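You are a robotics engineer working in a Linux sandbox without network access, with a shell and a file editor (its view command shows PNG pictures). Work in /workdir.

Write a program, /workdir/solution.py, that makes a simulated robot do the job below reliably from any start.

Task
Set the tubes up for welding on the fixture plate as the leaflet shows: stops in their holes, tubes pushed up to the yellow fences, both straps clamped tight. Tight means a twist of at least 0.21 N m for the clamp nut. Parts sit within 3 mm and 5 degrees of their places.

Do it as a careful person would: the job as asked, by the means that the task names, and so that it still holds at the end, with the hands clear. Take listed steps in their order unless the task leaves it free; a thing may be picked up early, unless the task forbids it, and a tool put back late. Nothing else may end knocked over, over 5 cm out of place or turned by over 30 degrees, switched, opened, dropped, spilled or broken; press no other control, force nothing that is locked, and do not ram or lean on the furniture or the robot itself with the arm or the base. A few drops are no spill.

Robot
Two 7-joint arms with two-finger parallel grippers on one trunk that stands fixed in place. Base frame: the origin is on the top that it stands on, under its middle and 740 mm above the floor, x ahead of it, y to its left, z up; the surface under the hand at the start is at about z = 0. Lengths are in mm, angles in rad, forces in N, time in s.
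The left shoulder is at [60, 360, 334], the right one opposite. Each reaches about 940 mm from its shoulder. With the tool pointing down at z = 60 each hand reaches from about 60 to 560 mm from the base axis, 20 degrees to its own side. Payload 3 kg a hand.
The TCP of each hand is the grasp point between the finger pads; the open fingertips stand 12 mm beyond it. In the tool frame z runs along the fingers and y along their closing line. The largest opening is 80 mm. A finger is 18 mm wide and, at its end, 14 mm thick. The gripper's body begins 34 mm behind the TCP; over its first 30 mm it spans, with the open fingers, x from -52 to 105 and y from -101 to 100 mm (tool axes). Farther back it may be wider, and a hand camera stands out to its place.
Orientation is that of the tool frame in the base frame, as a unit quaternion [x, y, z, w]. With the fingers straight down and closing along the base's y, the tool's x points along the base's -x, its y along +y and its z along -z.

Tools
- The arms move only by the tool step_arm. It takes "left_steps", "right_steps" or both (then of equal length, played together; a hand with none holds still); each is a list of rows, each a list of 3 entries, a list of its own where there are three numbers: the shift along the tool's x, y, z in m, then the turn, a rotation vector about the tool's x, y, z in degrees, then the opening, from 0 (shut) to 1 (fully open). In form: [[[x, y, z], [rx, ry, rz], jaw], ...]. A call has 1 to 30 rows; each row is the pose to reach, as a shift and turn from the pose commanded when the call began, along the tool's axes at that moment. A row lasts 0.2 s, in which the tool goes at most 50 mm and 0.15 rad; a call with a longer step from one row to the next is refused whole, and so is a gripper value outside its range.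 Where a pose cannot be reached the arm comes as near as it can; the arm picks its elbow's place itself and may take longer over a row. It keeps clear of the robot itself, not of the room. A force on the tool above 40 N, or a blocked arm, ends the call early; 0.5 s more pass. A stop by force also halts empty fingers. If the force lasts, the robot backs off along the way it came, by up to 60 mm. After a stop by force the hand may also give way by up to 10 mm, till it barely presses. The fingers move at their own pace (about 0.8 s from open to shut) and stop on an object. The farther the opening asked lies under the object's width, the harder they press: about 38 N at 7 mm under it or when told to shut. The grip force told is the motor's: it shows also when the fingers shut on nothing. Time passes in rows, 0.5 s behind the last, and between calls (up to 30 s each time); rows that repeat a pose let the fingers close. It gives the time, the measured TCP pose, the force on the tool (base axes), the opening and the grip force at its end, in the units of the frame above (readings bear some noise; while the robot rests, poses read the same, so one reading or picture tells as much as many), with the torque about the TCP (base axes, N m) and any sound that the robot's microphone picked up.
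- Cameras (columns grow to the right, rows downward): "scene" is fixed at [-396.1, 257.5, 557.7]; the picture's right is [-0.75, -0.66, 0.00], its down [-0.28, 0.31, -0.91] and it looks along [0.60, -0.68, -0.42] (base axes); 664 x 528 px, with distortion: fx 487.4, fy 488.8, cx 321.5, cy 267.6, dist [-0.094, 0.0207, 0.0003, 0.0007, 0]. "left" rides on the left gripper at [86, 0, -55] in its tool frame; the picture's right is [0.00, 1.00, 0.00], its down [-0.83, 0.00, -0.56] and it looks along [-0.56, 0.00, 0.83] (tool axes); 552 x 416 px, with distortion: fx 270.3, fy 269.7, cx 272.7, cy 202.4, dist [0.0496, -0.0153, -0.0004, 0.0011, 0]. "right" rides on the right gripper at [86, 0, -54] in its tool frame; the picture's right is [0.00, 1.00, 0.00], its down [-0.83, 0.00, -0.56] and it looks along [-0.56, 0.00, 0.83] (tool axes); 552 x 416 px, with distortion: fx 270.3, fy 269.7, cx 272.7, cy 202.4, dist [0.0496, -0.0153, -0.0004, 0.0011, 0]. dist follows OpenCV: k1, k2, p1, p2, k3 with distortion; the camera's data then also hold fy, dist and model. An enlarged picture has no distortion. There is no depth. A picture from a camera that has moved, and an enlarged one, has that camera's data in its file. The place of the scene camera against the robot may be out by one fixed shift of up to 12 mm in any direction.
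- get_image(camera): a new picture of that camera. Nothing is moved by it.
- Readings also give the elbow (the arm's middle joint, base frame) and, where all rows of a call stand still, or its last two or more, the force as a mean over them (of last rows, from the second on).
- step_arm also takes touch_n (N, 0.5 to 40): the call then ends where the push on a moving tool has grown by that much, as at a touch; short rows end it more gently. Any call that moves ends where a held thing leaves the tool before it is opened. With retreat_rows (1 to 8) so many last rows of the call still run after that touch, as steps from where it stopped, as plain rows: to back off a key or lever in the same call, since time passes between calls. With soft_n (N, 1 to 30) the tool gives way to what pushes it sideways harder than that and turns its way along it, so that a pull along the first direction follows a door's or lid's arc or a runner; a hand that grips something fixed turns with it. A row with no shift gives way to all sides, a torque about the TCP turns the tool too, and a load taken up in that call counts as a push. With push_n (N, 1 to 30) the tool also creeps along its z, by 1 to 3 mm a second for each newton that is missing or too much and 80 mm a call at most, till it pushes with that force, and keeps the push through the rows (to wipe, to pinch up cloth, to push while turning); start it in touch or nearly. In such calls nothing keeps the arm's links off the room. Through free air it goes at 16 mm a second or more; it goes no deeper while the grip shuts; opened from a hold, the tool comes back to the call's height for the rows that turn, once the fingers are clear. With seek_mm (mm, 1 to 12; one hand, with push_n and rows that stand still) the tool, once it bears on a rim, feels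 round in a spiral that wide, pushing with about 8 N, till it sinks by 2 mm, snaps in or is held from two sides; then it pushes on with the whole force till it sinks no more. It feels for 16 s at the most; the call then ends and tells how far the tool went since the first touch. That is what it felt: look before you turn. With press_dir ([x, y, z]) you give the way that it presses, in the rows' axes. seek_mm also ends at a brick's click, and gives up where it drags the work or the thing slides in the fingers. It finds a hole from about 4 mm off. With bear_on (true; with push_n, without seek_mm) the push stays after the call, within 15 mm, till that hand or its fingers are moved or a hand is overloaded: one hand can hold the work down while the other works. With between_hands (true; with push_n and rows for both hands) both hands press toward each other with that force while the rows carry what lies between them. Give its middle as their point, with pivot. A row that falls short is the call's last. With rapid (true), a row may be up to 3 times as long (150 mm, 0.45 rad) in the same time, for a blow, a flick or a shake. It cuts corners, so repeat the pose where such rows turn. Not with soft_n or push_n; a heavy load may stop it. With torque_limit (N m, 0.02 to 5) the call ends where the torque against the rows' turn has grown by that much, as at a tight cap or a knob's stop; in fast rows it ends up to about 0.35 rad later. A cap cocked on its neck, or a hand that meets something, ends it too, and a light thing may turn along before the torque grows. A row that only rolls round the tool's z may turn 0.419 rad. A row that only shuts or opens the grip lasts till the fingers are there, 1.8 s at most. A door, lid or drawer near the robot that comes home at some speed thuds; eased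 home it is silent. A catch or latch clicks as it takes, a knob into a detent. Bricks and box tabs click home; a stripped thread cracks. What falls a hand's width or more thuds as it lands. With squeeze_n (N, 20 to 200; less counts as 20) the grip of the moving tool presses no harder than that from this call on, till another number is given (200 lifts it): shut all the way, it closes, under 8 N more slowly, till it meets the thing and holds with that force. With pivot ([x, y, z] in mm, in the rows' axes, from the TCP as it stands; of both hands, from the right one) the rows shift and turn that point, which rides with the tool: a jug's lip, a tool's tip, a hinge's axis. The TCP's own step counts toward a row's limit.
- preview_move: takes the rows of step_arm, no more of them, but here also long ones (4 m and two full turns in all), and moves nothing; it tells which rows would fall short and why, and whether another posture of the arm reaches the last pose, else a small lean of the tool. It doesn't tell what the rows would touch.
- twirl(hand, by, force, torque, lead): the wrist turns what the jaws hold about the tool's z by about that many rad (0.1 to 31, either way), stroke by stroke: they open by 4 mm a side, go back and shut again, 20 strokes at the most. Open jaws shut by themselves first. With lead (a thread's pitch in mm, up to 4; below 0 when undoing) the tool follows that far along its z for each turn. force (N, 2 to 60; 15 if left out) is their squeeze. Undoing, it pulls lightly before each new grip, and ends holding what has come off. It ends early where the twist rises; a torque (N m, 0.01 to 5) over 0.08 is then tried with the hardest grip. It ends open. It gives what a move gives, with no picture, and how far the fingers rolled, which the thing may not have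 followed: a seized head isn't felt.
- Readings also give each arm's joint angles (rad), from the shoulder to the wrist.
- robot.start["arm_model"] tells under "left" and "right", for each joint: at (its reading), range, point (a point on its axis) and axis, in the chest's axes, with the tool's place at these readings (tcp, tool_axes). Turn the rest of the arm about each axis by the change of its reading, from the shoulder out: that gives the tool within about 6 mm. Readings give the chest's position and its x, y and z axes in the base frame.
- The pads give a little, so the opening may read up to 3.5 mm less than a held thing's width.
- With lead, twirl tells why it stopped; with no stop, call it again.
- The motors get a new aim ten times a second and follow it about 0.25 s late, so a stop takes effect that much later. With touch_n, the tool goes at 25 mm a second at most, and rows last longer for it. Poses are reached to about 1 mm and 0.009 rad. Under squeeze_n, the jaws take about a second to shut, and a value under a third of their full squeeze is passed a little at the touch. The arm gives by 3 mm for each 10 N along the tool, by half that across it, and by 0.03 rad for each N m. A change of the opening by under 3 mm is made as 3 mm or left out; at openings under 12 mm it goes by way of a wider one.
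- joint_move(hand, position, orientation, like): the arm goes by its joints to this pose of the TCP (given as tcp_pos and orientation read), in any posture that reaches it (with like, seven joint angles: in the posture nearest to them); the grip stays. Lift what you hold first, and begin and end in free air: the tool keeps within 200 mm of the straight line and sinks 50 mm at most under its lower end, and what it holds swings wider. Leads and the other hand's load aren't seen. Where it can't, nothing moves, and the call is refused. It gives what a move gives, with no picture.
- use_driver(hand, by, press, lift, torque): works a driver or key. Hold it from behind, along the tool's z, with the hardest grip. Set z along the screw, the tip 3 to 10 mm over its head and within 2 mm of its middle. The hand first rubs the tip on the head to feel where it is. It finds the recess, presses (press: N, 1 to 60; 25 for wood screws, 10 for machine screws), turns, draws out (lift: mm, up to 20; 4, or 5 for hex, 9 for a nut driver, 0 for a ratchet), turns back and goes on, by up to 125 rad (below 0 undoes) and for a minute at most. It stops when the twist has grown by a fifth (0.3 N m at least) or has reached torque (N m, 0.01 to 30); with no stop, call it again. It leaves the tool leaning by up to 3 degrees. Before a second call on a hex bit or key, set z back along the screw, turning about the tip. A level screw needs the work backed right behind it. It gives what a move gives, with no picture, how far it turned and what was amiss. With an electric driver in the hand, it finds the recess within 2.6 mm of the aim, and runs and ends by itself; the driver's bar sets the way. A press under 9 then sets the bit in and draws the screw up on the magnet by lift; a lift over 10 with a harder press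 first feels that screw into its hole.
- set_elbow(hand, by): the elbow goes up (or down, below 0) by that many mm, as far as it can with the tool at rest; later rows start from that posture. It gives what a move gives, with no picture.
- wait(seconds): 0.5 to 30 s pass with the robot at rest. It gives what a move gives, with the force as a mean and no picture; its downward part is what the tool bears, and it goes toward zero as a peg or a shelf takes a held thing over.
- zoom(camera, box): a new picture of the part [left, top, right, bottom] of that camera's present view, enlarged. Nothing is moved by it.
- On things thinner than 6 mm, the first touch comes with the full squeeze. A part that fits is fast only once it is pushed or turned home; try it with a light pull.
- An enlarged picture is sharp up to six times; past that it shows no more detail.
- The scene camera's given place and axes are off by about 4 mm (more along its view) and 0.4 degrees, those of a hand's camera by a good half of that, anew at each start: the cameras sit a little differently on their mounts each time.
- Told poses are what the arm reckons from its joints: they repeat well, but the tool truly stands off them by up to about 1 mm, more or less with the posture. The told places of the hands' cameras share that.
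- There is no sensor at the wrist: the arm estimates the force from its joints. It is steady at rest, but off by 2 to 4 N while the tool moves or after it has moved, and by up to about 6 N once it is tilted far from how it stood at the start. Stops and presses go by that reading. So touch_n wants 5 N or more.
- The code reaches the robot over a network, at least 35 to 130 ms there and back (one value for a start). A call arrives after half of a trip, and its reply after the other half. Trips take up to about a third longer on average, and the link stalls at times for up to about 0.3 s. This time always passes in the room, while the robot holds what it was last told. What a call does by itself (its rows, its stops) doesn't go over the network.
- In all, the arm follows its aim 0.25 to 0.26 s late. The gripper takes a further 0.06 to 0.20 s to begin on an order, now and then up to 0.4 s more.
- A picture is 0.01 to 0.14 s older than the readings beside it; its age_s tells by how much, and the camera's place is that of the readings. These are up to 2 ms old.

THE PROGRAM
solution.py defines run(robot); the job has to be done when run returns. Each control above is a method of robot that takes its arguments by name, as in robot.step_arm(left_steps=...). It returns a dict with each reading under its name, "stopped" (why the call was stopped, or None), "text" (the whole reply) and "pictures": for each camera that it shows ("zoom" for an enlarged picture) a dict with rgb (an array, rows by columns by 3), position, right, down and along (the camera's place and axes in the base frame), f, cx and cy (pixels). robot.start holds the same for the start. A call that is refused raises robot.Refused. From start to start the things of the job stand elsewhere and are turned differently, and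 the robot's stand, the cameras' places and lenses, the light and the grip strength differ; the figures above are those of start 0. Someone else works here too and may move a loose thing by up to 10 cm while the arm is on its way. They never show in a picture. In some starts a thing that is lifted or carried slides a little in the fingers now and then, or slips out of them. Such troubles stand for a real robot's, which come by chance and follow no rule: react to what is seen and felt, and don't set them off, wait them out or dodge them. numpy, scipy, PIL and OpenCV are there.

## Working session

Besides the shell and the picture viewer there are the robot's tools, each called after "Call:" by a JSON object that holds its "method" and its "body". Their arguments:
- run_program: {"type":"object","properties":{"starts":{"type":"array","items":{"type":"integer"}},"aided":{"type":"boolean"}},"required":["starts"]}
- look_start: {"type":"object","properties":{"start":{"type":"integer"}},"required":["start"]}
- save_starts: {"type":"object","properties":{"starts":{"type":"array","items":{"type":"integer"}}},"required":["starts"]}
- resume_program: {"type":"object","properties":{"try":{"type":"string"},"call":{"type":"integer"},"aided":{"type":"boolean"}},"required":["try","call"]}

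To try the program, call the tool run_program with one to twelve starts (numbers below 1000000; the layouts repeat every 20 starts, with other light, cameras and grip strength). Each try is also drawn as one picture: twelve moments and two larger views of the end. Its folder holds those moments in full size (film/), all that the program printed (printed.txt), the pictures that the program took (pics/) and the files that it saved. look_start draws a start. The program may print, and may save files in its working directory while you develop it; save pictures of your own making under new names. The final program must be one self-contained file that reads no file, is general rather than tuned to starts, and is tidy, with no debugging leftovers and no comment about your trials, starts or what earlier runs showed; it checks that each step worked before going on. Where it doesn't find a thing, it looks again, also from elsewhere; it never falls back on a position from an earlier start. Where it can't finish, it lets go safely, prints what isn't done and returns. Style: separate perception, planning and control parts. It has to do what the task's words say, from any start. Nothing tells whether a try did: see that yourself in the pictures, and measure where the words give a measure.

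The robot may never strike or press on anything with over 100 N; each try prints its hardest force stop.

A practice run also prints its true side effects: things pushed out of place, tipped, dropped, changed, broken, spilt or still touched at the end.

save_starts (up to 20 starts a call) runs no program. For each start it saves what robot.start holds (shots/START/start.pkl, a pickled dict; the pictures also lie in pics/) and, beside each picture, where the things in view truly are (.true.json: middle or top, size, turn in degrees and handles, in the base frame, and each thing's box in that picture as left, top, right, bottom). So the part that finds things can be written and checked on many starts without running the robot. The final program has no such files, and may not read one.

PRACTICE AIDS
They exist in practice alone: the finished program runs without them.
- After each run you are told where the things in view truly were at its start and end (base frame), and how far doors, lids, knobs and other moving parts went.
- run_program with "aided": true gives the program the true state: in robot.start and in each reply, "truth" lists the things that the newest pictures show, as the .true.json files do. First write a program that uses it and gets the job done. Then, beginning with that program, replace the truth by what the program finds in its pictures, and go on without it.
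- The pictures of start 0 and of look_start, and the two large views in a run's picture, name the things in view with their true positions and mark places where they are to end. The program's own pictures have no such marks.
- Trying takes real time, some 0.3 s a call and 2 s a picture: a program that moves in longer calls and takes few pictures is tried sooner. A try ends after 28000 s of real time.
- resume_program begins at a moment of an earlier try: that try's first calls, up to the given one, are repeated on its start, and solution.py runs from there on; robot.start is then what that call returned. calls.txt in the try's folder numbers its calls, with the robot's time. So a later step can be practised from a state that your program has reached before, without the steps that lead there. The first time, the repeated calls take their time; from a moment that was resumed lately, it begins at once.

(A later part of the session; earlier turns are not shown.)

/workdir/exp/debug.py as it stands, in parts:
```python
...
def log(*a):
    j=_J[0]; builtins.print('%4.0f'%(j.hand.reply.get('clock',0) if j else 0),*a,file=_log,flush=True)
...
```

Call:
{"method": "run_program", "body": {"starts": [9,0,5,7]}}

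```text
start 9: the program ran to its end; ended at 1306 s after 907 calls; force stops 0; side effects: none; picture: runs/025_start9/film.png
truly, at the start (base frame, mm): long tube middle [557.0, -107.0, 13.0], turned 180.0 degrees; long tube middle [370.0, -154.0, 13.0], turned -1.0 degrees; short tube middle [247.0, -250.0, 13.0], turned -36.0 degrees; short tube middle [468.0, -286.0, 13.0], turned 89.0 degrees; short tube middle [68.0, -589.0, 13.0], turned -111.0 degrees; round stop middle [165.0, -483.0, 17.0], turned 49.0 degrees; round stop middle [81.0, -729.0, 17.0], turned 127.0 degrees; round stop middle [23.0, -763.0, 17.0], turned -98.0 degrees; round stop middle [106.0, -461.0, 17.0], turned -175.0 degrees; round stop middle [448.0, -754.0, 17.0], turned -128.0 degrees; round stop middle [206.0, -658.0, 17.0], turned 21.0 degrees; clamp strap middle [558.0, -759.0, 6.0], turned -46.0 degrees; clamp strap middle [439.0, -654.0, 6.0], turned -88.0 degrees; clamp nut middle [363.0, -771.0, 6.0], turned -110.0 degrees; clamp nut middle [497.0, -608.0, 6.0], turned 85.0 degrees; rubber glide middle [486.0, -6.0, 6.0], turned -90.0 degrees
truly, at the end (base frame, mm): long tube middle [557.0, -107.0, 13.0], turned 180.0 degrees; long tube middle [370.0, -154.0, 13.0], turned -1.0 degrees; short tube middle [247.0, -250.0, 13.0], turned -36.0 degrees; short tube middle [468.0, -286.0, 13.0], turned 89.0 degrees; short tube middle [68.0, -589.0, 13.0], turned -111.0 degrees; round stop middle [315.0, -465.0, 26.0], turned -56.0 degrees; round stop middle [215.0, -365.0, 26.0], turned -98.0 degrees; round stop middle [315.0, -565.0, 26.0], turned 110.0 degrees; round stop middle [315.0, -415.0, 26.0], turned 143.0 degrees; round stop middle [110.0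, -720.0, 12.0], turned 90.0 degrees; clamp strap middle [558.0, -759.0, 6.0], turned -46.0 degrees; clamp strap middle [439.0, -654.0, 6.0], turned -88.0 degrees; clamp nut middle [497.0, -608.0, 6.0], turned 85.0 degrees; knurled foot middle [331.0, -6.0, 24.0], turned -90.0 degrees; knurled foot middle [259.0, -6.0, 24.0], turned -90.0 degrees; knurled foot middle [331.0, 66.0, 24.0], turned -90.0 degrees
Looking again: the stop at (205, -658) is no longer there.
Looking again: no stop can be gripped.
Looking again: no stop can be gripped.
Looking again: no stop can be gripped.
Looking again: no stop can be gripped.
Looking again: no stop can be gripped.
Looking again: no stop can be gripped.
The job is not finished: too many attempts.

start 0: the program ran to its end; ended at 889 s after 477 calls; force stops 0; side effects: none; picture: runs/025_start0/film.png
truly, at the start (base frame, mm): long tube middle [454.0, -92.0, 13.0], turned 9.0 degrees; long tube middle [318.0, -186.0, 13.0], turned 1.0 degrees; short tube middle [191.0, -261.0, 13.0], turned -8.0 degrees; short tube middle [404.0, -257.0, 13.0], turned -177.0 degrees; short tube middle [515.0, -806.0, 13.0], turned 179.0 degrees; round stop middle [87.0, -527.0, 17.0], turned -150.0 degrees; round stop middle [168.0, -803.0, 17.0], turned -122.0 degrees; round stop middle [37.0, -731.0, 17.0], turned -91.0 degrees; round stop middle [163.0, -556.0, 17.0], turned -136.0 degrees; round stop middle [93.0, -780.0, 17.0], turned 41.0 degrees; round stop middle [68.0, -592.0, 17.0], turned -51.0 degrees; clamp strap middle [458.0, -704.0, 6.0], turned -85.0 degrees; clamp strap middle [415.0, -752.0, 6.0], turned -92.0 degrees; clamp nut middle [491.0, -436.0, 6.0], turned -119.0 degrees; clamp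 nut middle [472.0, -543.0, 6.0], turned 152.0 degrees; stop block middle [260.0, -765.0, 9.0], turned -90.0 degrees
truly, at the end (base frame, mm): long tube middle [390.0, -465.0, 33.0], turned -90.0 degrees; long tube middle [232.0, -505.0, 33.0], turned -93.0 degrees; short tube middle [315.0, -340.0, 33.0], turned -180.0 degrees; short tube middle [315.0, -589.0, 33.0], turned 180.0 degrees; short tube middle [311.0, -438.0, 33.0], turned -179.0 degrees; round stop middle [315.0, -565.0, 26.0], turned 27.0 degrees; round stop middle [215.0, -365.0, 26.0], turned 42.0 degrees; round stop middle [315.0, -465.0, 26.0], turned 75.0 degrees; round stop middle [304.0, -399.0, 32.0], turned 161.0 degrees; clamp strap middle [458.0, -704.0, 6.0], turned -85.0 degrees; clamp strap middle [415.0, -752.0, 6.0], turned -92.0 degrees; clamp nut middle [491.0, -436.0, 6.0], turned -119.0 degrees; clamp nut middle [472.0, -543.0, 6.0], turned 152.0 degrees; knurled foot middle [331.0, -6.0, 24.0], turned -90.0 degrees; knurled foot middle [259.0, -6.0, 24.0], turned -90.0 degrees; knurled foot middle [331.0, 66.0, 24.0], turned -90.0 degrees
Looking again: the long tube at (391, -465) does not go home.
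Looking again: no loose short tube is to be seen.
Looking again: no loose short tube is to be seen.
Looking again: the long tube at (239, -465) is not to be seen where it was put.
Looking again: the long tube at (239, -465) is not to be seen where it was put.
Looking again: the long tube at (239, -465) is not to be seen where it was put.
Looking again: the long tube at (239, -465) is not to be seen where it was put.
Looking again: the long tube at (239, -465) is not to be seen where it was put.
Looking again: the long tube at (239, -465) is not to be seen where it was put.
The job is not finished: too many attempts.

start 5: the program ran to its end; ended at 296 s after 126 calls; force stops 0; side effects: none; picture: runs/025_start5/film.png
truly, at the start (base frame, mm): long tube middle [383.0, 13.0, 13.0], turned -10.0 degrees; long tube middle [358.0, -63.0, 13.0], turned -1.0 degrees; short tube middle [238.0, -151.0, 13.0], turned -134.0 degrees; short tube middle [475.0, -175.0, 13.0], turned 97.0 degrees; short tube middle [485.0, -751.0, 13.0], turned -12.0 degrees; round stop middle [419.0, -557.0, 17.0], turned 118.0 degrees; round stop middle [388.0, -687.0, 17.0], turned -84.0 degrees; round stop middle [364.0, -755.0, 17.0], turned -86.0 degrees; round stop middle [502.0, -364.0, 17.0], turned 5.0 degrees; clamp strap middle [423.0, -602.0, 6.0], turned -91.0 degrees; clamp strap middle [417.0, -647.0, 6.0], turned -90.0 degrees; clamp nut middle [479.0, -534.0, 6.0], turned 158.0 degrees; clamp nut middle [488.0, -287.0, 6.0], turned 33.0 degrees; welding leaflet middle [639.0, -357.0, 133.0], turned -92.0 degrees; stop block middle [260.0, -665.0, 9.0], turned -90.0 degrees; rubber glide middle [486.0, 94.0, 6.0], turned -90.0 degrees
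truly, at the end (base frame, mm): long tube middle [383.0, 13.0, 13.0], turned -10.0 degrees; long tube middle [358.0, -63.0, 13.0], turned -1.0 degrees; short tube middle [238.0, -151.0, 13.0], turned -134.0 degrees; short tube middle [475.0, -175.0, 13.0], turned 97.0 degrees; short tube middle [485.0, -751.0, 13.0], turned -12.0 degrees; round stop middle [419.0, -557.0, 17.0], turned 118.0 degrees; round stop middle [388.0, -687.0, 17.0], turned -84.0 degrees; round stop middle [364.0, -755.0, 17.0], turned -86.0 degrees; round stop middle [502.0, -364.0, 17.0], turned 5.0 degrees; clamp strap middle [423.0, -602.0, 6.0], turned -91.0 degrees; clamp strap middle [417.0, -647.0, 6.0], turned -90.0 degrees; clamp nut middle [479.0, -534.0, 6.0], turned 158.0 degrees; clamp nut middle [488.0, -287.0, 6.0], turned 33.0 degrees; knurled foot middle [331.0, 94.0, 24.0], turned -90.0 degrees; knurled foot middle [259.0, 94.0, 24.0], turned -90.0 degrees; knurled foot middle [331.0, 166.0, 24.0], turned -90.0 degrees
Looking again: the stop at (418, -556) is no longer there.
Looking again: the stop at (418, -556) is no longer there.
Looking again: the stop at (418, -556) is no longer there.
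Looking again: the stop at (419, -556) is no longer there.
Looking again: the stop at (418, -556) is no longer there.
Looking again: the stop at (418, -556) is no longer there.
The job is not finished: too many attempts.

start 7: the program ran to its end; ended at 1195 s after 511 calls; force stops 0; side effects: none; picture: runs/025_start7/film.png
truly, at the start (base frame, mm): long tube middle [503.0, -107.0, 13.0], turned 5.0 degrees; long tube middle [512.0, -182.0, 13.0], turned -2.0 degrees; short tube middle [331.0, -258.0, 13.0], turned 3.0 degrees; short tube middle [405.0, -820.0, 13.0], turned 0.0 degrees; round stop middle [173.0, -469.0, 17.0], turned -62.0 degrees; round stop middle [145.0, -665.0, 17.0], turned -79.0 degrees; round stop middle [398.0, -868.0, 17.0], turned -49.0 degrees; round stop middle [127.0, -572.0, 17.0], turned -104.0 degrees; round stop middle [349.0, -754.0, 17.0], turned -69.0 degrees; round stop middle [67.0, -673.0, 17.0], turned -101.0 degrees; clamp strap middle [418.0, -665.0, 6.0], turned -86.0 degrees; clamp strap middle [520.0, -758.0, 6.0], turned -85.0 degrees; clamp nut middle [475.0, -535.0, 6.0], turned -29.0 degrees; clamp nut middle [479.0, -461.0, 6.0], turned 23.0 degrees; stop block middle [260.0, -765.0, 9.0], turned -90.0 degrees; rubber glide middle [486.0, -6.0, 6.0], turned -90.0 degrees
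truly, at the end (base frame, mm): long tube middle [241.0, -465.0, 33.0], turned 90.0 degrees; long tube middle [390.0, -465.0, 33.0], turned 90.0 degrees; short tube middle [316.0, -340.0, 33.0], turned 0.0 degrees; short tube middle [316.0, -439.0, 33.0], turned 180.0 degrees; short tube middle [316.0, -589.0, 33.0], turned 0.0 degrees; round stop middle [315.0, -615.0, 26.0], turned -107.0 degrees; round stop middle [315.0, -415.0, 26.0], turned -48.0 degrees; round stop middle [315.0, -565.0, 26.0], turned 87.0 degrees; round stop middle [215.0, -565.0, 26.0], turned -103.0 degrees; round stop middle [315.0, -465.0, 26.0], turned -36.0 degrees; round stop middle [215.0, -365.0, 26.0], turned 35.0 degrees; clamp strap middle [315.0, -514.0, 51.0], turned -90.0 degrees; clamp strap middle [315.0, -365.0, 51.0], turned -90.0 degrees; clamp nut middle [315.0, -515.0, 66.0], turned -17.0 degrees; clamp nut middle [315.0, -365.0, 63.0], turned 161.0 degrees; stop block middle [257.0, -765.0, 9.0], turned -90.0 degrees
Looking again: the long tube is not in the fingers.
Looking again: the long tube is not in the fingers.
Looking again: the strap at (521, -757) is no longer there.
Looking again: the short tube is not in the fingers.
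twirl
twirl
twirl
twirl
twirl
twirl
twirl
twirl
```

```bash
cd /workdir; cat > tools/lg.sh <<'E'
#!/bin/bash
# lg.sh RUN FROM TO : log lines between two times
awk -v a=${2:-0} -v b=${3:-99999} '$1>=a && $1<=b' /workdir/runs/$1*/log.txt | grep -v "  shift\|swing True" | cut -c1-${4:-170}
E
chmod +x tools/lg.sh; grep -n "twirl" runs/025_start7/log.txt | sed 's/right_//g; s/orientation: [^]]*]//; s/elbow.*chest axes: \[\[[^a-z]*\]\]//' | cut -c1-620; tools/lg.sh 025_start7 270 1195 | grep -v "twirl\|descend gap [-01]\.\|held v.* m \(1.00\|0.[89]\)\|settle.* m \(1.00\|0.[89]\)"
```

```text
213: 915 PRINT twirl tcp_pos: [314.9, -364.9, 78.4]  contact_force: [-0.9, 1.1, 1.3] mean force: [-1.23, 1.15, 1.26] torque: [-0.11, -0.15, -0.05] gripper_width: 45.1 finger_force: 0.0 joint angles: [-0.73, 0.271, 0.88, 2.683, 2.506, -0.34, 1.025]  fingers rolled: 6.301 strokes: 3
214: 978 PRINT twirl tcp_pos: [314.5, -365.3, 75.8]  contact_force: [-2.2, 1.4, -0.7] mean force: [-2.26, 1.41, -1.1] torque: [-0.19, -0.33, -0.15] gripper_width: 44.8 finger_force: 0.0 joint angles: [-0.387, 0.22, 0.456, 2.648, 2.824, -0.291, 1.709]  fingers rolled: 16.755 strokes: 6
215:1056 PRINT twirl tcp_pos: [314.7, -365.0, 72.1]  contact_force: [0.2, 1.5, 0.5] mean force: [0.32, 1.74, 0.49] torque: [-0.15, -0.02, -0.19] gripper_width: 44.5 finger_force: 0.0 joint angles: [-0.981, 0.393, 1.201, 2.779, 2.063, -0.405, -0.269]  fingers rolled: 14.87 strokes: 8 stopped: the twist at the wrist rose to the torque asked for
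216:1068 PRINT twirl tcp_pos: [314.8, -364.5, 71.8]  contact_force: [-0.4, 0.8, 0.4] mean force: [-0.26, 0.78, 0.47] torque: [-0.09, -0.14, -0.29] gripper_width: 44.8 finger_force: 0.1 joint angles: [-0.967, 0.394, 1.185, 2.77, 2.08, -0.408, -0.227]  fingers rolled: 0.017 strokes: 2 stopped: the twist at the wrist rose to the torque asked for
225:1121 PRINT twirl tcp_pos: [314.6, -514.4, 78.2]  contact_force: [-0.3, 1.3, 0.3] mean force: [0.0, 1.22, 0.61] torque: [-0.1, -0.13, -0.08] gripper_width: 45.4 finger_force: 0.1 joint angles: [-1.866, -0.154, 1.543, 2.983, 0.71, 0.225, -0.482]  fingers rolled: 6.301 strokes: 4
226:1188 PRINT twirl tcp_pos: [312.7, -512.4, 83.5]  contact_force: [-1.9, -0.1, 0.6] mean force: [-1.88, -0.12, 0.98] torque: [0.09, -0.3, -0.17] gripper_width: 45.4 finger_force: 0.0 joint angles: [-1.747, -0.218, 1.461, 2.978, 0.831, 0.291, 2.07]  fingers rolled: 18.326 strokes: 7
227:1191 PRINT twirl tcp_pos: [312.9, -513.4, 84.4]  contact_force: [-2.0, 1.0, 0.5] mean force: [-1.93, 1.05, 0.62] torque: [-0.08, -0.21, -0.16] gripper_width: 0.0 finger_force: 2.2 joint angles: [-1.738, -0.222, 1.45, 2.978, 0.834, 0.295, 2.066]  fingers rolled: 0.0 strokes: 0 stopped: the jaws are shut, and hold nothing
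228:1193 PRINT twirl tcp_pos: [312.9, -513.4, 84.4]  contact_force: [-1.9, 1.2, 0.6] mean force: [-1.93, 1.04, 0.61] torque: [-0.1, -0.21, -0.17] gripper_width: 0.0 finger_force: 2.3 joint angles: [-1.738, -0.222, 1.45, 2.978, 0.834, 0.295, 2.066]  fingers rolled: 0.0 strokes: 0 stopped: the jaws are shut, and hold nothing
 275 stock v31 16s [0, 2, 3, 2, 2] plate [ 364.33 -364.46   20.08] clutter []
 275 == put_in long tube [ 25.5 -99.5  12.5] ck8
 275 pick the long tube at (511, -179) cost 0.0 0.3 2.2 (511,-179,20.1 y0 p0) -> (369,-473,40.1 y90 p0) open 41.0 31.0
 298   play False [ 511.8 -180.3   73.3] want [ 512.31 -180.04   75.08] F [-2.2  1.   0.7] in row 5 : the held thing left the tool
 298 PRINT Looking again: the long tube is not in the fingers.
 318 stock v38 15s [0, 2, 3, 2, 2] plate [ 364.33 -364.46   20.08] clutter []
 318 == put_in long tube [ 25.5 -99.5  12.5] ck9
 318 pick the long tube at (511, -180) cost 0.0 0.3 2.2 (511,-180,20.1 y0 p0) -> (369,-473,40.1 y90 p0) open 41.0 31.0
 342   picked w 25.2 F [-0.3  2.5 -5.2]
 359   inspect v41 long tube [-21.33 -10.12   0.  ] deg -0.12
 359 shove the long tube at (369, -474) [ 0.01 10.17 -0.  ] (369,-630,39.1 y89 p0) cost 0.1
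 371   play True [ 369.  -611.    39.7] want [ 368.59 -609.2    39.08] F [ 2.  -5.8  0.4] 
 380   inspect v42 long tube [-20.91  -0.36   0.  ] deg -0.25
 380 shove the long tube at (369, -464) [20.91 -0.06  0.  ] (339,-439,39.1 y179 p0) cost 1.2
 390   descend gap -0.4 off [0.26 0.17] cmd [-0.16 -0.08 -0.22] deg 0.43 F [-1.   1.2  1.6] 
 393   play True [ 368.2 -439.5   39.2] want [ 369.76 -439.56   39.08] F [-3.7  0.8  1.7] 
 399   inspect v43 long tube [-0.1  -0.62  0.  ] deg -0.31
 399 == put_in long tube [-123.5  -99.5   12.5] ck10
 399 pick the long tube at (502, -106) cost 0.0 0.4 0.3 (502,-106,20.1 y5 p0) -> (261,-473,40.1 y90 p0) open 41.0 41.0
 414   picked w 25.2 F [ 0.6  1.  -3. ]
 430   descend gap -0.0 off [0.05 0.08] cmd [-0.15 -0.18 -0.29] deg 0.41 F [-0.4 -1.3  0.4] 
 439   inspect v46 long tube [19.63 -8.94  0.  ] deg 0.09
 439 shove the long tube at (261, -473) [-0.03  8.97 -0.  ] (261,-629,39.1 y90 p0) cost 0.2
 451   play True [ 261.4 -611.3   39.3] want [ 261.06 -609.38   39.08] F [ 0.3 -8.1 -1.4] 
 459   inspect v47 long tube [20.14 -0.24 -0.  ] deg -0.10
 459 shove the long tube at (261, -464) [-22.14   0.     0.  ] (292,-440,46.1 y179 p0) cost 0.9
 471   descend gap -0.2 off [-0.33 -0.09] cmd [-0.27  0.09 -0.02] deg 0.17 F [ 0.1  0.5 -0.5] 
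 474   play True [ 260.2 -439.9   46.6] want [ 259.29 -439.61   46.08] F [ 5.3  1.  -1.1] 
 482   inspect v48 long tube [-2.32 -1.06  0.  ] deg -0.13
 482 shove the long tube at (239, -465) [ 0.    1.06 -0.  ] (239,-621,39.1 y89 p0) cost 0.3
 491   descend gap -0.3 off [-0.25 -0.38] cmd [-0.15 -0.11  0.18] deg 0.40 F [1.6 1.5 2.9] 
 492   play True [ 239.  -611.2   39.2] want [ 238.56 -609.45   39.08] F [-0.3 -5.8  2.4] 
 499   inspect v49 long tube [-2.09 -0.36  0.  ] deg -0.14
 499 == put_in short tube [-49.   25.5  12.5] ck11
 499 pick the short tube at (206, -166) cost 3.4 0.1 2.9 (196,-188,29.1 y66 p0) -> (290,-340,54.6 y0 p0) open 41.0 41.0
 523   picked w 24.9 F [ 2.   0.3 -1.5]
 531   descend gap -0.4 off [-0.07 -0.27] cmd [-0.23 -0.43 -0.8 ] deg 0.28 F [ 0.2  1.9 -1.1] 
 534 == put_in short tube [-49.  -75.   12.5] ck12
 534 pick the short tube at (331, -256) cost 1.4 0.3 1.7 (355,-254,20.1 y-175 p0) -> (290,-440,40.1 y0 p0) open 41.0 41.0
 548   picked w 25.2 F [ 0.5  0.3 -0.7]
 565 == put_in short tube [ -49.  -225.    12.5] ck13
 565 freeing the strap at (521, -757) Transfer the strap at (521, -757) 1s
 565 freeing the short tube at (405, -819) Transfer the strap at (521, -757) 3s
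 565 pick the strap at (521, -757) cost 0.0 0.6 0.3 (521,-757,14.1 y4 p0) -> (92,-648,14.1 y90 p0) open 38.0 38.0
 574   settle v54 strap m 0.00 s 0.90 d [0. 0. 0.] at [ 520.6  -757.46    6.08] sd [20. 20.]
 574 PRINT Looking again: the strap at (521, -757) is no longer there.
 595 stock v60 16s [0, 0, 1, 2, 2] plate [ 364.33 -364.46   20.08] clutter []
 595 == put_in short tube [ -49.  -225.    12.5] ck14
 595 freeing the short tube at (405, -818) Stroke the short tube at (405, -818) 2s
 595 drag the short tube at (405, -818) [-0.01 35.   -0.  ] (405,-818,37.1 y-89 p0) cost 0.6
 620   bear True {} [ 405.8 -819.6   37.4] F [-1.85  3.64 10.67] 
 623   bear True {} [ 405.4 -787.1   37.3] F [-0.5 -4.  11.2] 
 624 freeing the short tube at (405, -788) Stroke the short tube at (405, -788) 10s
 624 drag the short tube at (405, -788) [-30.35  17.43  -0.  ] (405,-788,37.1 y-89 p0) cost 0.4
 644   bear True {} [ 404.5 -788.    37.4] F [-2.66  5.   11.09] 
 646   bear True {} [ 374.6 -771.8   37.4] F [ 1.8  0.  12.4] 
 648 pick the short tube at (375, -771) cost 1.4 0.4 1.6 (351,-771,20.1 y0 p0) -> (291,-590,40.1 y0 p0) open 41.0 41.0
 660   play False [ 349.7 -770.9   74.9] want [ 350.19 -770.76   75.08] F [-0.4  0.8 -0.8] in row 5 : the held thing left the tool
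 660 PRINT Looking again: the short tube is not in the fingers.
 681 stock v71 16s [0, 0, 1, 2, 2] plate [ 364.33 -364.46   20.08] clutter []
 681 == put_in short tube [ -49.  -225.    12.5] ck15
 681 pick the short tube at (373, -770) cost 1.4 0.4 1.6 (349,-770,20.1 y0 p0) -> (291,-590,40.1 y0 p0) open 41.0 41.0
 708   picked w 25.2 F [ 0.8 -0.2 -2.3]
 716   descend gap -0.2 off [0.17 0.31] cmd [ 0.13  0.09 -0.02] deg 0.34 F [0.5 1.  0.2] 
 725   inspect v74 short tube [ 0.05 -3.85  0.  ] deg -1.01
 725 shove the short tube at (315, -343) [0.06 3.83 0.  ] (337,-379,46.1 y179 p0) cost 1.5
 741   play True [ 337.2 -365.6   46.3] want [ 337.32 -364.71   46.08] F [-0.1 -2.1  0.3] 
 749   inspect v75 short tube [ 0.2  -0.77  0.  ] deg 0.15
 749 shove the short tube at (315, -340) [-0.    0.77  0.  ] (338,-375,46.1 y-179 p0) cost 1.5
 765   play True [ 337.8 -365.3   46.3] want [ 337.91 -364.24   46.08] F [-0.7 -5.3  1.3] 
 772   inspect v76 short tube [-0.27 -0.47  0.  ] deg 0.17
 779   inspect v77 long tube [-2.04 -0.42  0.  ] deg -0.14
 779 shove the long tube at (239, -465) [ 2.04 -0.    0.  ] (203,-465,41.0 y-90 p15) cost 1.1
 792   descend gap -0.1 off [-0.05  0.14] cmd [ 0.05 -0.14  0.  ] deg 0.47 F [-0.2  1.   1.4] 
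 793   play True [ 215.  -464.7   41.5] want [ 215.69 -464.55   41.  ] F [-2.1  1.  -0.7] 
 801   inspect v78 long tube [-0.17 -0.43  0.  ] deg -0.17
 801 == put_in strap [-50.   0.  31.] ck16
 801 pick the strap at (468, -731) cost 0.0 0.5 0.2 (468,-731,14.1 y3 p0) -> (314,-365,59.1 y0 p0) open 38.0 38.0
 814   picked w 21.6 F [ 1.5  1.4 -2.9]
 832 == put_in strap [ -50. -150.   31.] ck17
 832 pick the strap at (417, -664) cost 1.4 1.0 0.4 (441,-663,14.1 y-176 p0) -> (339,-514,59.1 y-179 p0) open 38.0 38.0
 844   picked w 21.6 F [-1.4  1.5 -3.3]
 862 == put_in nut [-50.   0.  43.] ck18
 862 pick the nut at (479, -461) cost 0.0 0.2 0.9 (479,-461,14.1 y0 p0) -> (314,-365,82.1 y165 p0) open 46.0 46.0
 874   picked w 28.8 F [ 0.3  2.1 -1.7]
1070 == put_in nut [ -50. -150.   43.] ck19
1070 pick the nut at (475, -534) cost 0.0 0.3 1.1 (475,-534,14.1 y0 p0) -> (315,-515,82.1 y-29 p0) open 46.0 46.0
1080   descend gap -0.2 off [ 0.02 -0.48] cmd [ 0.08 -0.02 -0.12] deg 0.43 F [-0.5  1.3  1.4] 
1083   picked w 29.1 F [-0.7  2.4 -2.8]
```

```bash
cd /workdir; tools/lg.sh 025_start0 0 720 150 | grep -v "twirl\|descend gap -\?[0]\.\|held v.* m \(1.00\|0.[89]\)\|settle.* m \(1.00\|0.[89]\)\|picked\|== put"; echo; tools/lg.sh 025_start5 0 110 150; echo; tools/lg.sh 025_start9 0 560 150 | grep "pick the\|PRINT\|freeing\|stock"
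```

```text
  46 stock v12 23s [6, 2, 3, 2, 2] plate [ 365.27 -364.75   20.21] clutter []
  46 pick the stop at (36, -732) cost 0.6 0.1 0.2 (35,-732,29.1 y0 p-15) -> (216,-365,37.6 y134 p-15) open 40.0 40.0
  87 pick the stop at (163, -556) cost 0.0 0.1 0.2 (163,-556,29.2 y0 p0) -> (215,-565,37.7 y0 p0) open 40.0 40.0
 109 pick the stop at (67, -592) cost 0.0 0.2 0.2 (67,-592,29.2 y0 p0) -> (315,-415,37.7 y29 p0) open 40.0 40.0
 130 pick the stop at (93, -780) cost 0.0 0.2 0.2 (93,-780,29.2 y0 p0) -> (315,-465,37.7 y29 p0) open 40.0 40.0
 163 pick the stop at (167, -803) cost 0.0 0.2 0.2 (167,-803,29.2 y-120 p0) -> (315,-565,37.7 y29 p0) open 40.0 40.0
 170   settle v21 stop m 0.79 s 1.00 d [ 0.23 -0.62 -0.  ] at [ 167.27 -803.9    23.21] sd [0.32 0.38]
 186   descend gap 9.7 off [-0.43 -0.09] cmd [-0.43 -0.09  9.71] deg 0.35 F [-2.2  0.2 -0.4] in row 6 : changed by as much as was asked
 192   bear False {'seek_mm': 4} [ 315.1 -566.    38.4] F [-2.69  0.88  6.48] in row 3 : it sank and bears again, or is held from two sides
 194 pick the stop at (86, -528) cost 0.0 0.8 0.1 (86,-528,29.2 y75 p0) -> (315,-615,37.7 y29 p0) open 40.0 40.0
 224 pick the long tube at (455, -91) cost 0.0 0.3 2.2 (455,-91,20.2 y-171 p0) -> (370,-473,40.2 y89 p0) open 41.0 31.0
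 254   inspect v27 long tube [-20.9  -10.03   0.  ] deg -0.28
 254 shove the long tube at (370, -474) [ 0.05 10.13  0.  ] (369,-630,39.2 y89 p0) cost 0.1
 265   play True [ 370.1 -612.5   39.9] want [ 369.18 -609.44   39.21] F [-2.4 -7.8 -2.1] 
 273   inspect v28 long tube [-20.4   -0.44   0.  ] deg -0.35
 273 shove the long tube at (370, -465) [20.39 -0.13  0.  ] (340,-440,39.2 y179 p0) cost 1.2
 287   play True [ 369.1 -439.7   39.3] want [ 370.61 -439.93   39.21] F [-5.3  0.2 -1. ] 
 293   inspect v29 long tube [-0.49 -0.64  0.  ] deg -0.38
 293 shove the long tube at (390, -465) [ 0.49 -0.    0.  ] (360,-465,39.2 y0 p0) cost 0.3
 307   play True [ 369.1 -465.2   38.9] want [ 370.45 -464.75   39.21] F [-6.9  1.7  0.2] 
 314   inspect v30 long tube [-1.46 -0.38  0.  ] deg 0.46
 314 shove the long tube at (389, -465) [1.47 0.01 0.  ] (359,-465,39.2 y0 p0) cost 0.3
 327   play True [ 369.1 -464.9   39. ] want [ 370.46 -464.78   39.21] F [-6.4  3.  -0.5] 
 334   inspect v31 long tube [-0.45 -0.42  0.  ] deg -0.34
 334 shove the long tube at (390, -465) [ 0.45 -0.    0.  ] (360,-464,39.2 y0 p0) cost 0.3
 345   play True [ 369.1 -464.9   39. ] want [ 370.45 -464.55   39.21] F [-4.8 -0.4 -1.1] 
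 348 PRINT Looking again: the long tube at (391, -465) does not go home.
 370 stock v37 13s [0, 1, 2, 2, 2] plate [ 365.27 -364.75   20.21] clutter []
 385   inspect v38 long tube [-0.42 -0.41  0.  ] deg -0.20
 385 pick the long tube at (318, -186) cost 0.0 0.3 0.3 (318,-186,20.2 y-179 p0) -> (262,-473,40.2 y89 p0) open 41.0 41.0
 405   held v40 m 0.68 s 0.38 d [-0.   -0.02  0.33] deg [-0.    0.01  0.19] sd [0.6  0.77]
 419   inspect v41 long tube [20.15 -9.    0.  ] deg 0.20
 419 shove the long tube at (262, -473) [-0.03  9.08 -0.  ] (262,-629,39.2 y90 p0) cost 0.2
 431   play True [ 262.7 -612.3   39.6] want [ 262.37 -609.45   39.21] F [-4.  -9.6 -3. ] 
 439   inspect v42 long tube [19.92 -0.41 -0.  ] deg 0.20
 439 shove the long tube at (262, -465) [-21.91  -0.07   0.  ] (292,-440,46.2 y-179 p0) cost 0.9
 455   play True [ 261.2 -439.7   46.4] want [ 259.97 -439.9    46.21] F [ 2.1 -0.3 -1.8] 
 463   inspect v43 long tube [-2.48 -0.8   0.  ] deg 0.04
 463 pick the short tube at (191, -260) cost 3.4 1.6 2.9 (214,-263,29.2 y172 p0) -> (291,-340,54.7 y0 p0) open 41.0 41.0
 493 freeing the short tube at (515, -805) Stroke the short tube at (515, -805) 1s
 493 drag the short tube at (515, -805) [ 0.3 20.  -0. ] (515,-805,37.2 y-90 p0) cost 0.7
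 507   descend gap 1.1 off [ 0.28 -0.37] cmd [ 0.12 -0.03 -0.19] deg 0.21 F [-2.   1.2  1. ] 
 508   bear True {} [ 515.8 -807.5   38.3] F [-4.01  3.29  9.64] 
 510   bear True {} [ 516.3 -790.1   38.2] F [-1.5 -2.6 11.8] 
 512 pick the short tube at (516, -787) cost 2.7 0.7 1.9 (539,-787,22.1 y179 p15) -> (338,-440,42.1 y179 p15) open 41.0 41.0
 536   descend gap 3.6 off [-0.51 -0.06] cmd [-0.51 -0.06  3.65] deg 0.45 F [-3.2  0.7 -2. ] in row 13 : changed by as much as was asked
 545   bear False {'seek_mm': 4} [ 334.1 -437.6   41.8] F [-2.82  1.52  5.14] in row 3 : it sank and bears again, or is held from two sides
 548 PRINT Looking again: no loose short tube is to be seen.
 571 stock v55 15s [2, 0, 0, 2, 2] plate [ 365.27 -364.75   20.21] clutter []
 571 PRINT Looking again: no loose short tube is to be seen.
 600 stock v61 17s [2, 0, 1, 2, 2] plate [ 365.27 -364.75   20.21] clutter []
 600 pick the short tube at (404, -256) cost 1.4 0.1 2.2 (380,-257,20.2 y2 p0) -> (291,-590,40.2 y0 p0) open 41.0 41.0
 644   inspect v64 short tube [-1.07 -2.4  -0.  ] deg 1.31
 644 shove the short tube at (315, -342) [-0.05  2.39  0.  ] (338,-377,46.2 y-178 p0) cost 1.5
 660   play True [ 338.1 -365.8   46.1] want [ 338.04 -364.03   46.21] F [-3.7 -5.4 -0.2] 
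 668   inspect v65 short tube [-1.07 -0.55 -0.  ] deg 0.05
 672 PRINT Looking again: the long tube at (239, -465) is not to be seen where it was put.
 694 stock v72 15s [2, 0, 0, 2, 2] plate [ 365.27 -364.75   20.21] clutter []
 710 PRINT Looking again: the long tube at (239, -465) is not to be seen where it was put.

  48 stock v12 26s [6, 2, 3, 2, 2] plate [ 364.44 -264.81   19.95] clutter []
  48 == put_in stop [-150.     0.    11.5] ck1
  48 pick the stop at (418, -556) cost 0.0 0.2 0.9 (418,-556,29.0 y104 p0) -> (214,-265,37.5 y-134 p0) open 40.0 40.0
  68   settle v13 stop m 0.39 s 1.00 d [ 0.24 -0.34  0.  ] at [ 418.17 -556.22   22.95] sd [0.28 0.45]
  68 PRINT Looking again: the stop at (418, -556) is no longer there.
  88 stock v19 12s [6, 2, 3, 2, 2] plate [ 364.44 -264.81   19.95] clutter []
  88 == put_in stop [-150.     0.    11.5] ck2
  88 pick the stop at (418, -556) cost 0.0 0.2 0.9 (418,-556,29.0 y104 p0) -> (214,-265,37.5 y-134 p0) open 40.0 40.0
 107   settle v20 stop m 0.35 s 1.00 d [-0.02 -0.63  0.  ] at [ 418.22 -556.62   22.95] sd [0.28 0.45]
 107 PRINT Looking again: the stop at (418, -556) is no longer there.

  46 stock v12 25s [6, 2, 3, 2, 2] plate [ 364.55 -364.98   20.51] clutter []
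  46 pick the stop at (80, -730) cost 0.6 0.1 0.2 (79,-730,29.4 y0 p-15) -> (215,-366,37.9 y135 p-15) open 40.0 40.0
  98 pick the stop at (23, -763) cost 0.0 0.2 0.2 (23,-763,29.5 y0 p0) -> (215,-565,38.0 y0 p0) open 40.0 40.0
 135 pick the stop at (205, -658) cost 0.0 0.2 0.2 (205,-658,29.5 y89 p0) -> (315,-415,38.0 y30 p0) open 40.0 40.0
 140 PRINT Looking again: the stop at (205, -658) is no longer there.
 163 stock v23 13s [4, 2, 3, 2, 2] plate [ 364.55 -364.98   20.51] clutter []
 163 pick the stop at (448, -753) cost 0.0 0.4 0.2 (448,-753,29.5 y120 p0) -> (315,-415,38.0 y30 p0) open 40.0 40.0
 204 pick the stop at (164, -483) cost 0.6 0.3 0.2 (165,-483,29.4 y164 p-15) -> (314,-466,37.9 y60 p-15) open 40.0 40.0
 231 pick the stop at (106, -461) cost 3.1 0.4 0.3 (107,-463,32.1 y-60 p58) -> (313,-567,40.6 y-134 p58) open 40.0 40.0
 258 freeing the stop at (123, -681) Transfer the stop at (123, -681) 0s
 258 pick the stop at (123, -681) cost 0.0 0.1 6.1 (123,-681,15.5 y-168 p0) -> (116,-720,15.5 y180 p0) open 40.0 40.0
 278 freeing the stop at (115, -720) Transfer the stop at (115, -720) 1s
 278 pick the stop at (115, -720) cost 0.0 0.1 6.1 (115,-720,15.5 y180 p0) -> (116,-720,15.5 y180 p0) open 40.0 40.0
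 296 freeing the stop at (115, -720) Transfer the stop at (115, -720) 1s
 296 pick the stop at (115, -720) cost 0.0 0.1 6.1 (115,-720,15.5 y180 p0) -> (116,-720,15.5 y180 p0) open 40.0 40.0
 313 freeing the stop at (116, -720) Transfer the stop at (116, -720) 0s
 313 pick the stop at (116, -720) cost 0.0 0.1 6.1 (116,-720,15.5 y-180 p0) -> (116,-720,15.5 y180 p0) open 40.0 40.0
 331 freeing the stop at (116, -720) Transfer the stop at (116, -720) 1s
 331 pick the stop at (116, -720) cost 0.0 0.1 6.1 (116,-720,15.5 y-180 p0) -> (116,-720,15.5 y180 p0) open 40.0 40.0
 348 freeing the stop at (116, -720) Transfer the stop at (116, -720) 1s
 348 pick the stop at (116, -720) cost 0.0 0.1 6.1 (116,-720,15.5 y-180 p0) -> (116,-720,15.5 y180 p0) open 40.0 40.0
 366 freeing the stop at (116, -719) Transfer the stop at (116, -719) 0s
 366 pick the stop at (116, -719) cost 0.0 0.1 6.1 (116,-719,15.5 y180 p0) -> (116,-720,15.5 y180 p0) open 40.0 40.0
 384 freeing the stop at (115, -720) Transfer the stop at (115, -720) 0s
 384 pick the stop at (115, -720) cost 0.0 0.1 6.1 (115,-720,15.5 y180 p0) -> (116,-720,15.5 y180 p0) open 40.0 40.0
 401 PRINT Looking again: no stop can be gripped.
 423 stock v51 13s [1, 2, 3, 2, 2] plate [ 364.55 -364.98   20.51] clutter []
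 423 freeing the stop at (115, -720) Transfer the stop at (115, -720) 0s
 423 pick the stop at (115, -720) cost 0.0 0.1 6.1 (115,-720,15.5 y-178 p0) -> (116,-720,15.5 y180 p0) open 40.0 40.0
 456 freeing the stop at (116, -720) Transfer the stop at (116, -720) 0s
 456 pick the stop at (116, -720) cost 0.0 0.1 6.1 (116,-720,15.5 y180 p0) -> (116,-720,15.5 y180 p0) open 40.0 40.0
 474 freeing the stop at (117, -720) Transfer the stop at (117, -720) 1s
 474 pick the stop at (117, -720) cost 0.0 0.1 6.1 (117,-720,15.5 y180 p0) -> (116,-720,15.5 y180 p0) open 40.0 40.0
 491 freeing the stop at (116, -721) Transfer the stop at (116, -721) 0s
 491 pick the stop at (116, -721) cost 0.0 0.1 6.1 (116,-721,15.5 y180 p0) -> (116,-720,15.5 y180 p0) open 40.0 40.0
 509 freeing the stop at (116, -721) Transfer the stop at (116, -721) 1s
 509 pick the stop at (116, -721) cost 0.0 0.1 6.1 (116,-721,15.5 y-180 p0) -> (116,-720,15.5 y180 p0) open 40.0 40.0
 526 freeing the stop at (116, -720) Transfer the stop at (116, -720) 0s
 526 pick the stop at (116, -720) cost 0.0 0.1 6.1 (116,-720,15.5 y180 p0) -> (116,-720,15.5 y180 p0) open 40.0 40.0
 544 freeing the stop at (116, -720) Transfer the stop at (116, -720) 1s
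 544 pick the stop at (116, -720) cost 0.0 0.1 6.1 (116,-720,15.5 y180 p0) -> (116,-720,15.5 y180 p0) open 40.0 40.0
```

```bash
cd /workdir; export OMP_NUM_THREADS=1 OPENBLAS_NUM_THREADS=1; tools/lg.sh 025_start0 109 163 150;  tools/lg.sh 025_start0 512 548 150; python3 tools/dv.py 025_start0 20 30 44 48 49 50 ; cp v/t.png v/t1.png;  python3 tools/dv.py 025_start5 13 20
```

```text
 109 == put_in stop [-50.  -50.   11.5] ck3
 109 pick the stop at (67, -592) cost 0.0 0.2 0.2 (67,-592,29.2 y0 p0) -> (315,-415,37.7 y29 p0) open 40.0 40.0
 111   settle v17 stop m 0.96 s 1.00 d [ 0.5  -0.76 -0.  ] at [  67.24 -592.74   23.21] sd [0.36 0.24]
 116   descend gap -0.3 off [ 0.26 -0.06] cmd [ 0.24  0.06 -0.49] deg 0.36 F [-1.5  1.5 -0.7] 
 118   picked w 22.2 F [-0.7  0.8 -1.2]
 122   held v18 m 0.96 s 0.54 d [-0.18  0.12 -0.33] deg [-0.    0.04  0.  ] sd [0.55 0.48]
 127   descend gap 0.2 off [-0.05 -0.19] cmd [-0.45  0.09 -0.23] deg 0.36 F [-0.9 -3.   2.3] 
 130 == put_in stop [ -50.  -100.    11.5] ck4
 130 pick the stop at (93, -780) cost 0.0 0.2 0.2 (93,-780,29.2 y0 p0) -> (315,-465,37.7 y29 p0) open 40.0 40.0
 138   settle v19 stop m 0.92 s 1.00 d [ 0.73 -0.16 -0.  ] at [  93.43 -779.99   23.21] sd [0.38 0.25]
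 143   descend gap -0.0 off [-0.33 -0.01] cmd [0.03 0.11 0.11] deg 0.36 F [-0.8 -0.3 -1.5] 
 146   picked w 22.5 F [-1.4  0.1 -1.3]
 155   held v20 m 0.81 s 0.54 d [-0.12  0.13 -0.03] deg [-0. -0.  0.] sd [0.56 0.48]
 161   descend gap 0.4 off [ 0.42 -0.61] cmd [ 0.18 -0.09  0.47] deg 0.14 F [-1.5  0.2 -0.8] 
 163 == put_in stop [ -50.  -200.    11.5] ck5
 163 pick the stop at (167, -803) cost 0.0 0.2 0.2 (167,-803,29.2 y-120 p0) -> (315,-565,37.7 y29 p0) open 40.0 40.0
 512   settle v47 short tube m 1.00 s 1.00 d [0.3  0.52 0.  ] at [ 515.86 -786.61   12.71] sd [0.4  0.25]
 512 pick the short tube at (516, -787) cost 2.7 0.7 1.9 (539,-787,22.1 y179 p15) -> (338,-440,42.1 y179 p15) open 41.0 41.0
 516   settle v48 short tube m 1.00 s 1.00 d [-0.26 -1.03  0.  ] at [ 515.59 -787.65   12.71] sd [0.4  0.22]
 521   descend gap -0.4 off [-0.62 -0.37] cmd [-0.58  0.07 -0.47] deg 0.35 F [-2.2  2.1  0.9] 
 524   picked w 25.0 F [-1.2  2.9 -3.4]
 531   held v49 m 0.93 s 0.32 d [-0.12  0.37 -0.62] deg [0.05 0.19 0.04] sd [0.46 0.94]
 536   descend gap 3.6 off [-0.51 -0.06] cmd [-0.51 -0.06  3.65] deg 0.45 F [-3.2  0.7 -2. ] in row 13 : changed by as much as was asked
 545   bear False {'seek_mm': 4} [ 334.1 -437.6   41.8] F [-2.82  1.52  5.14] in row 3 : it sank and bears again, or is held from two sides
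 548 == put_in short tube [ -49.  -225.    12.5] ck11
 548 PRINT Looking again: no loose short tube is to be seen.
```

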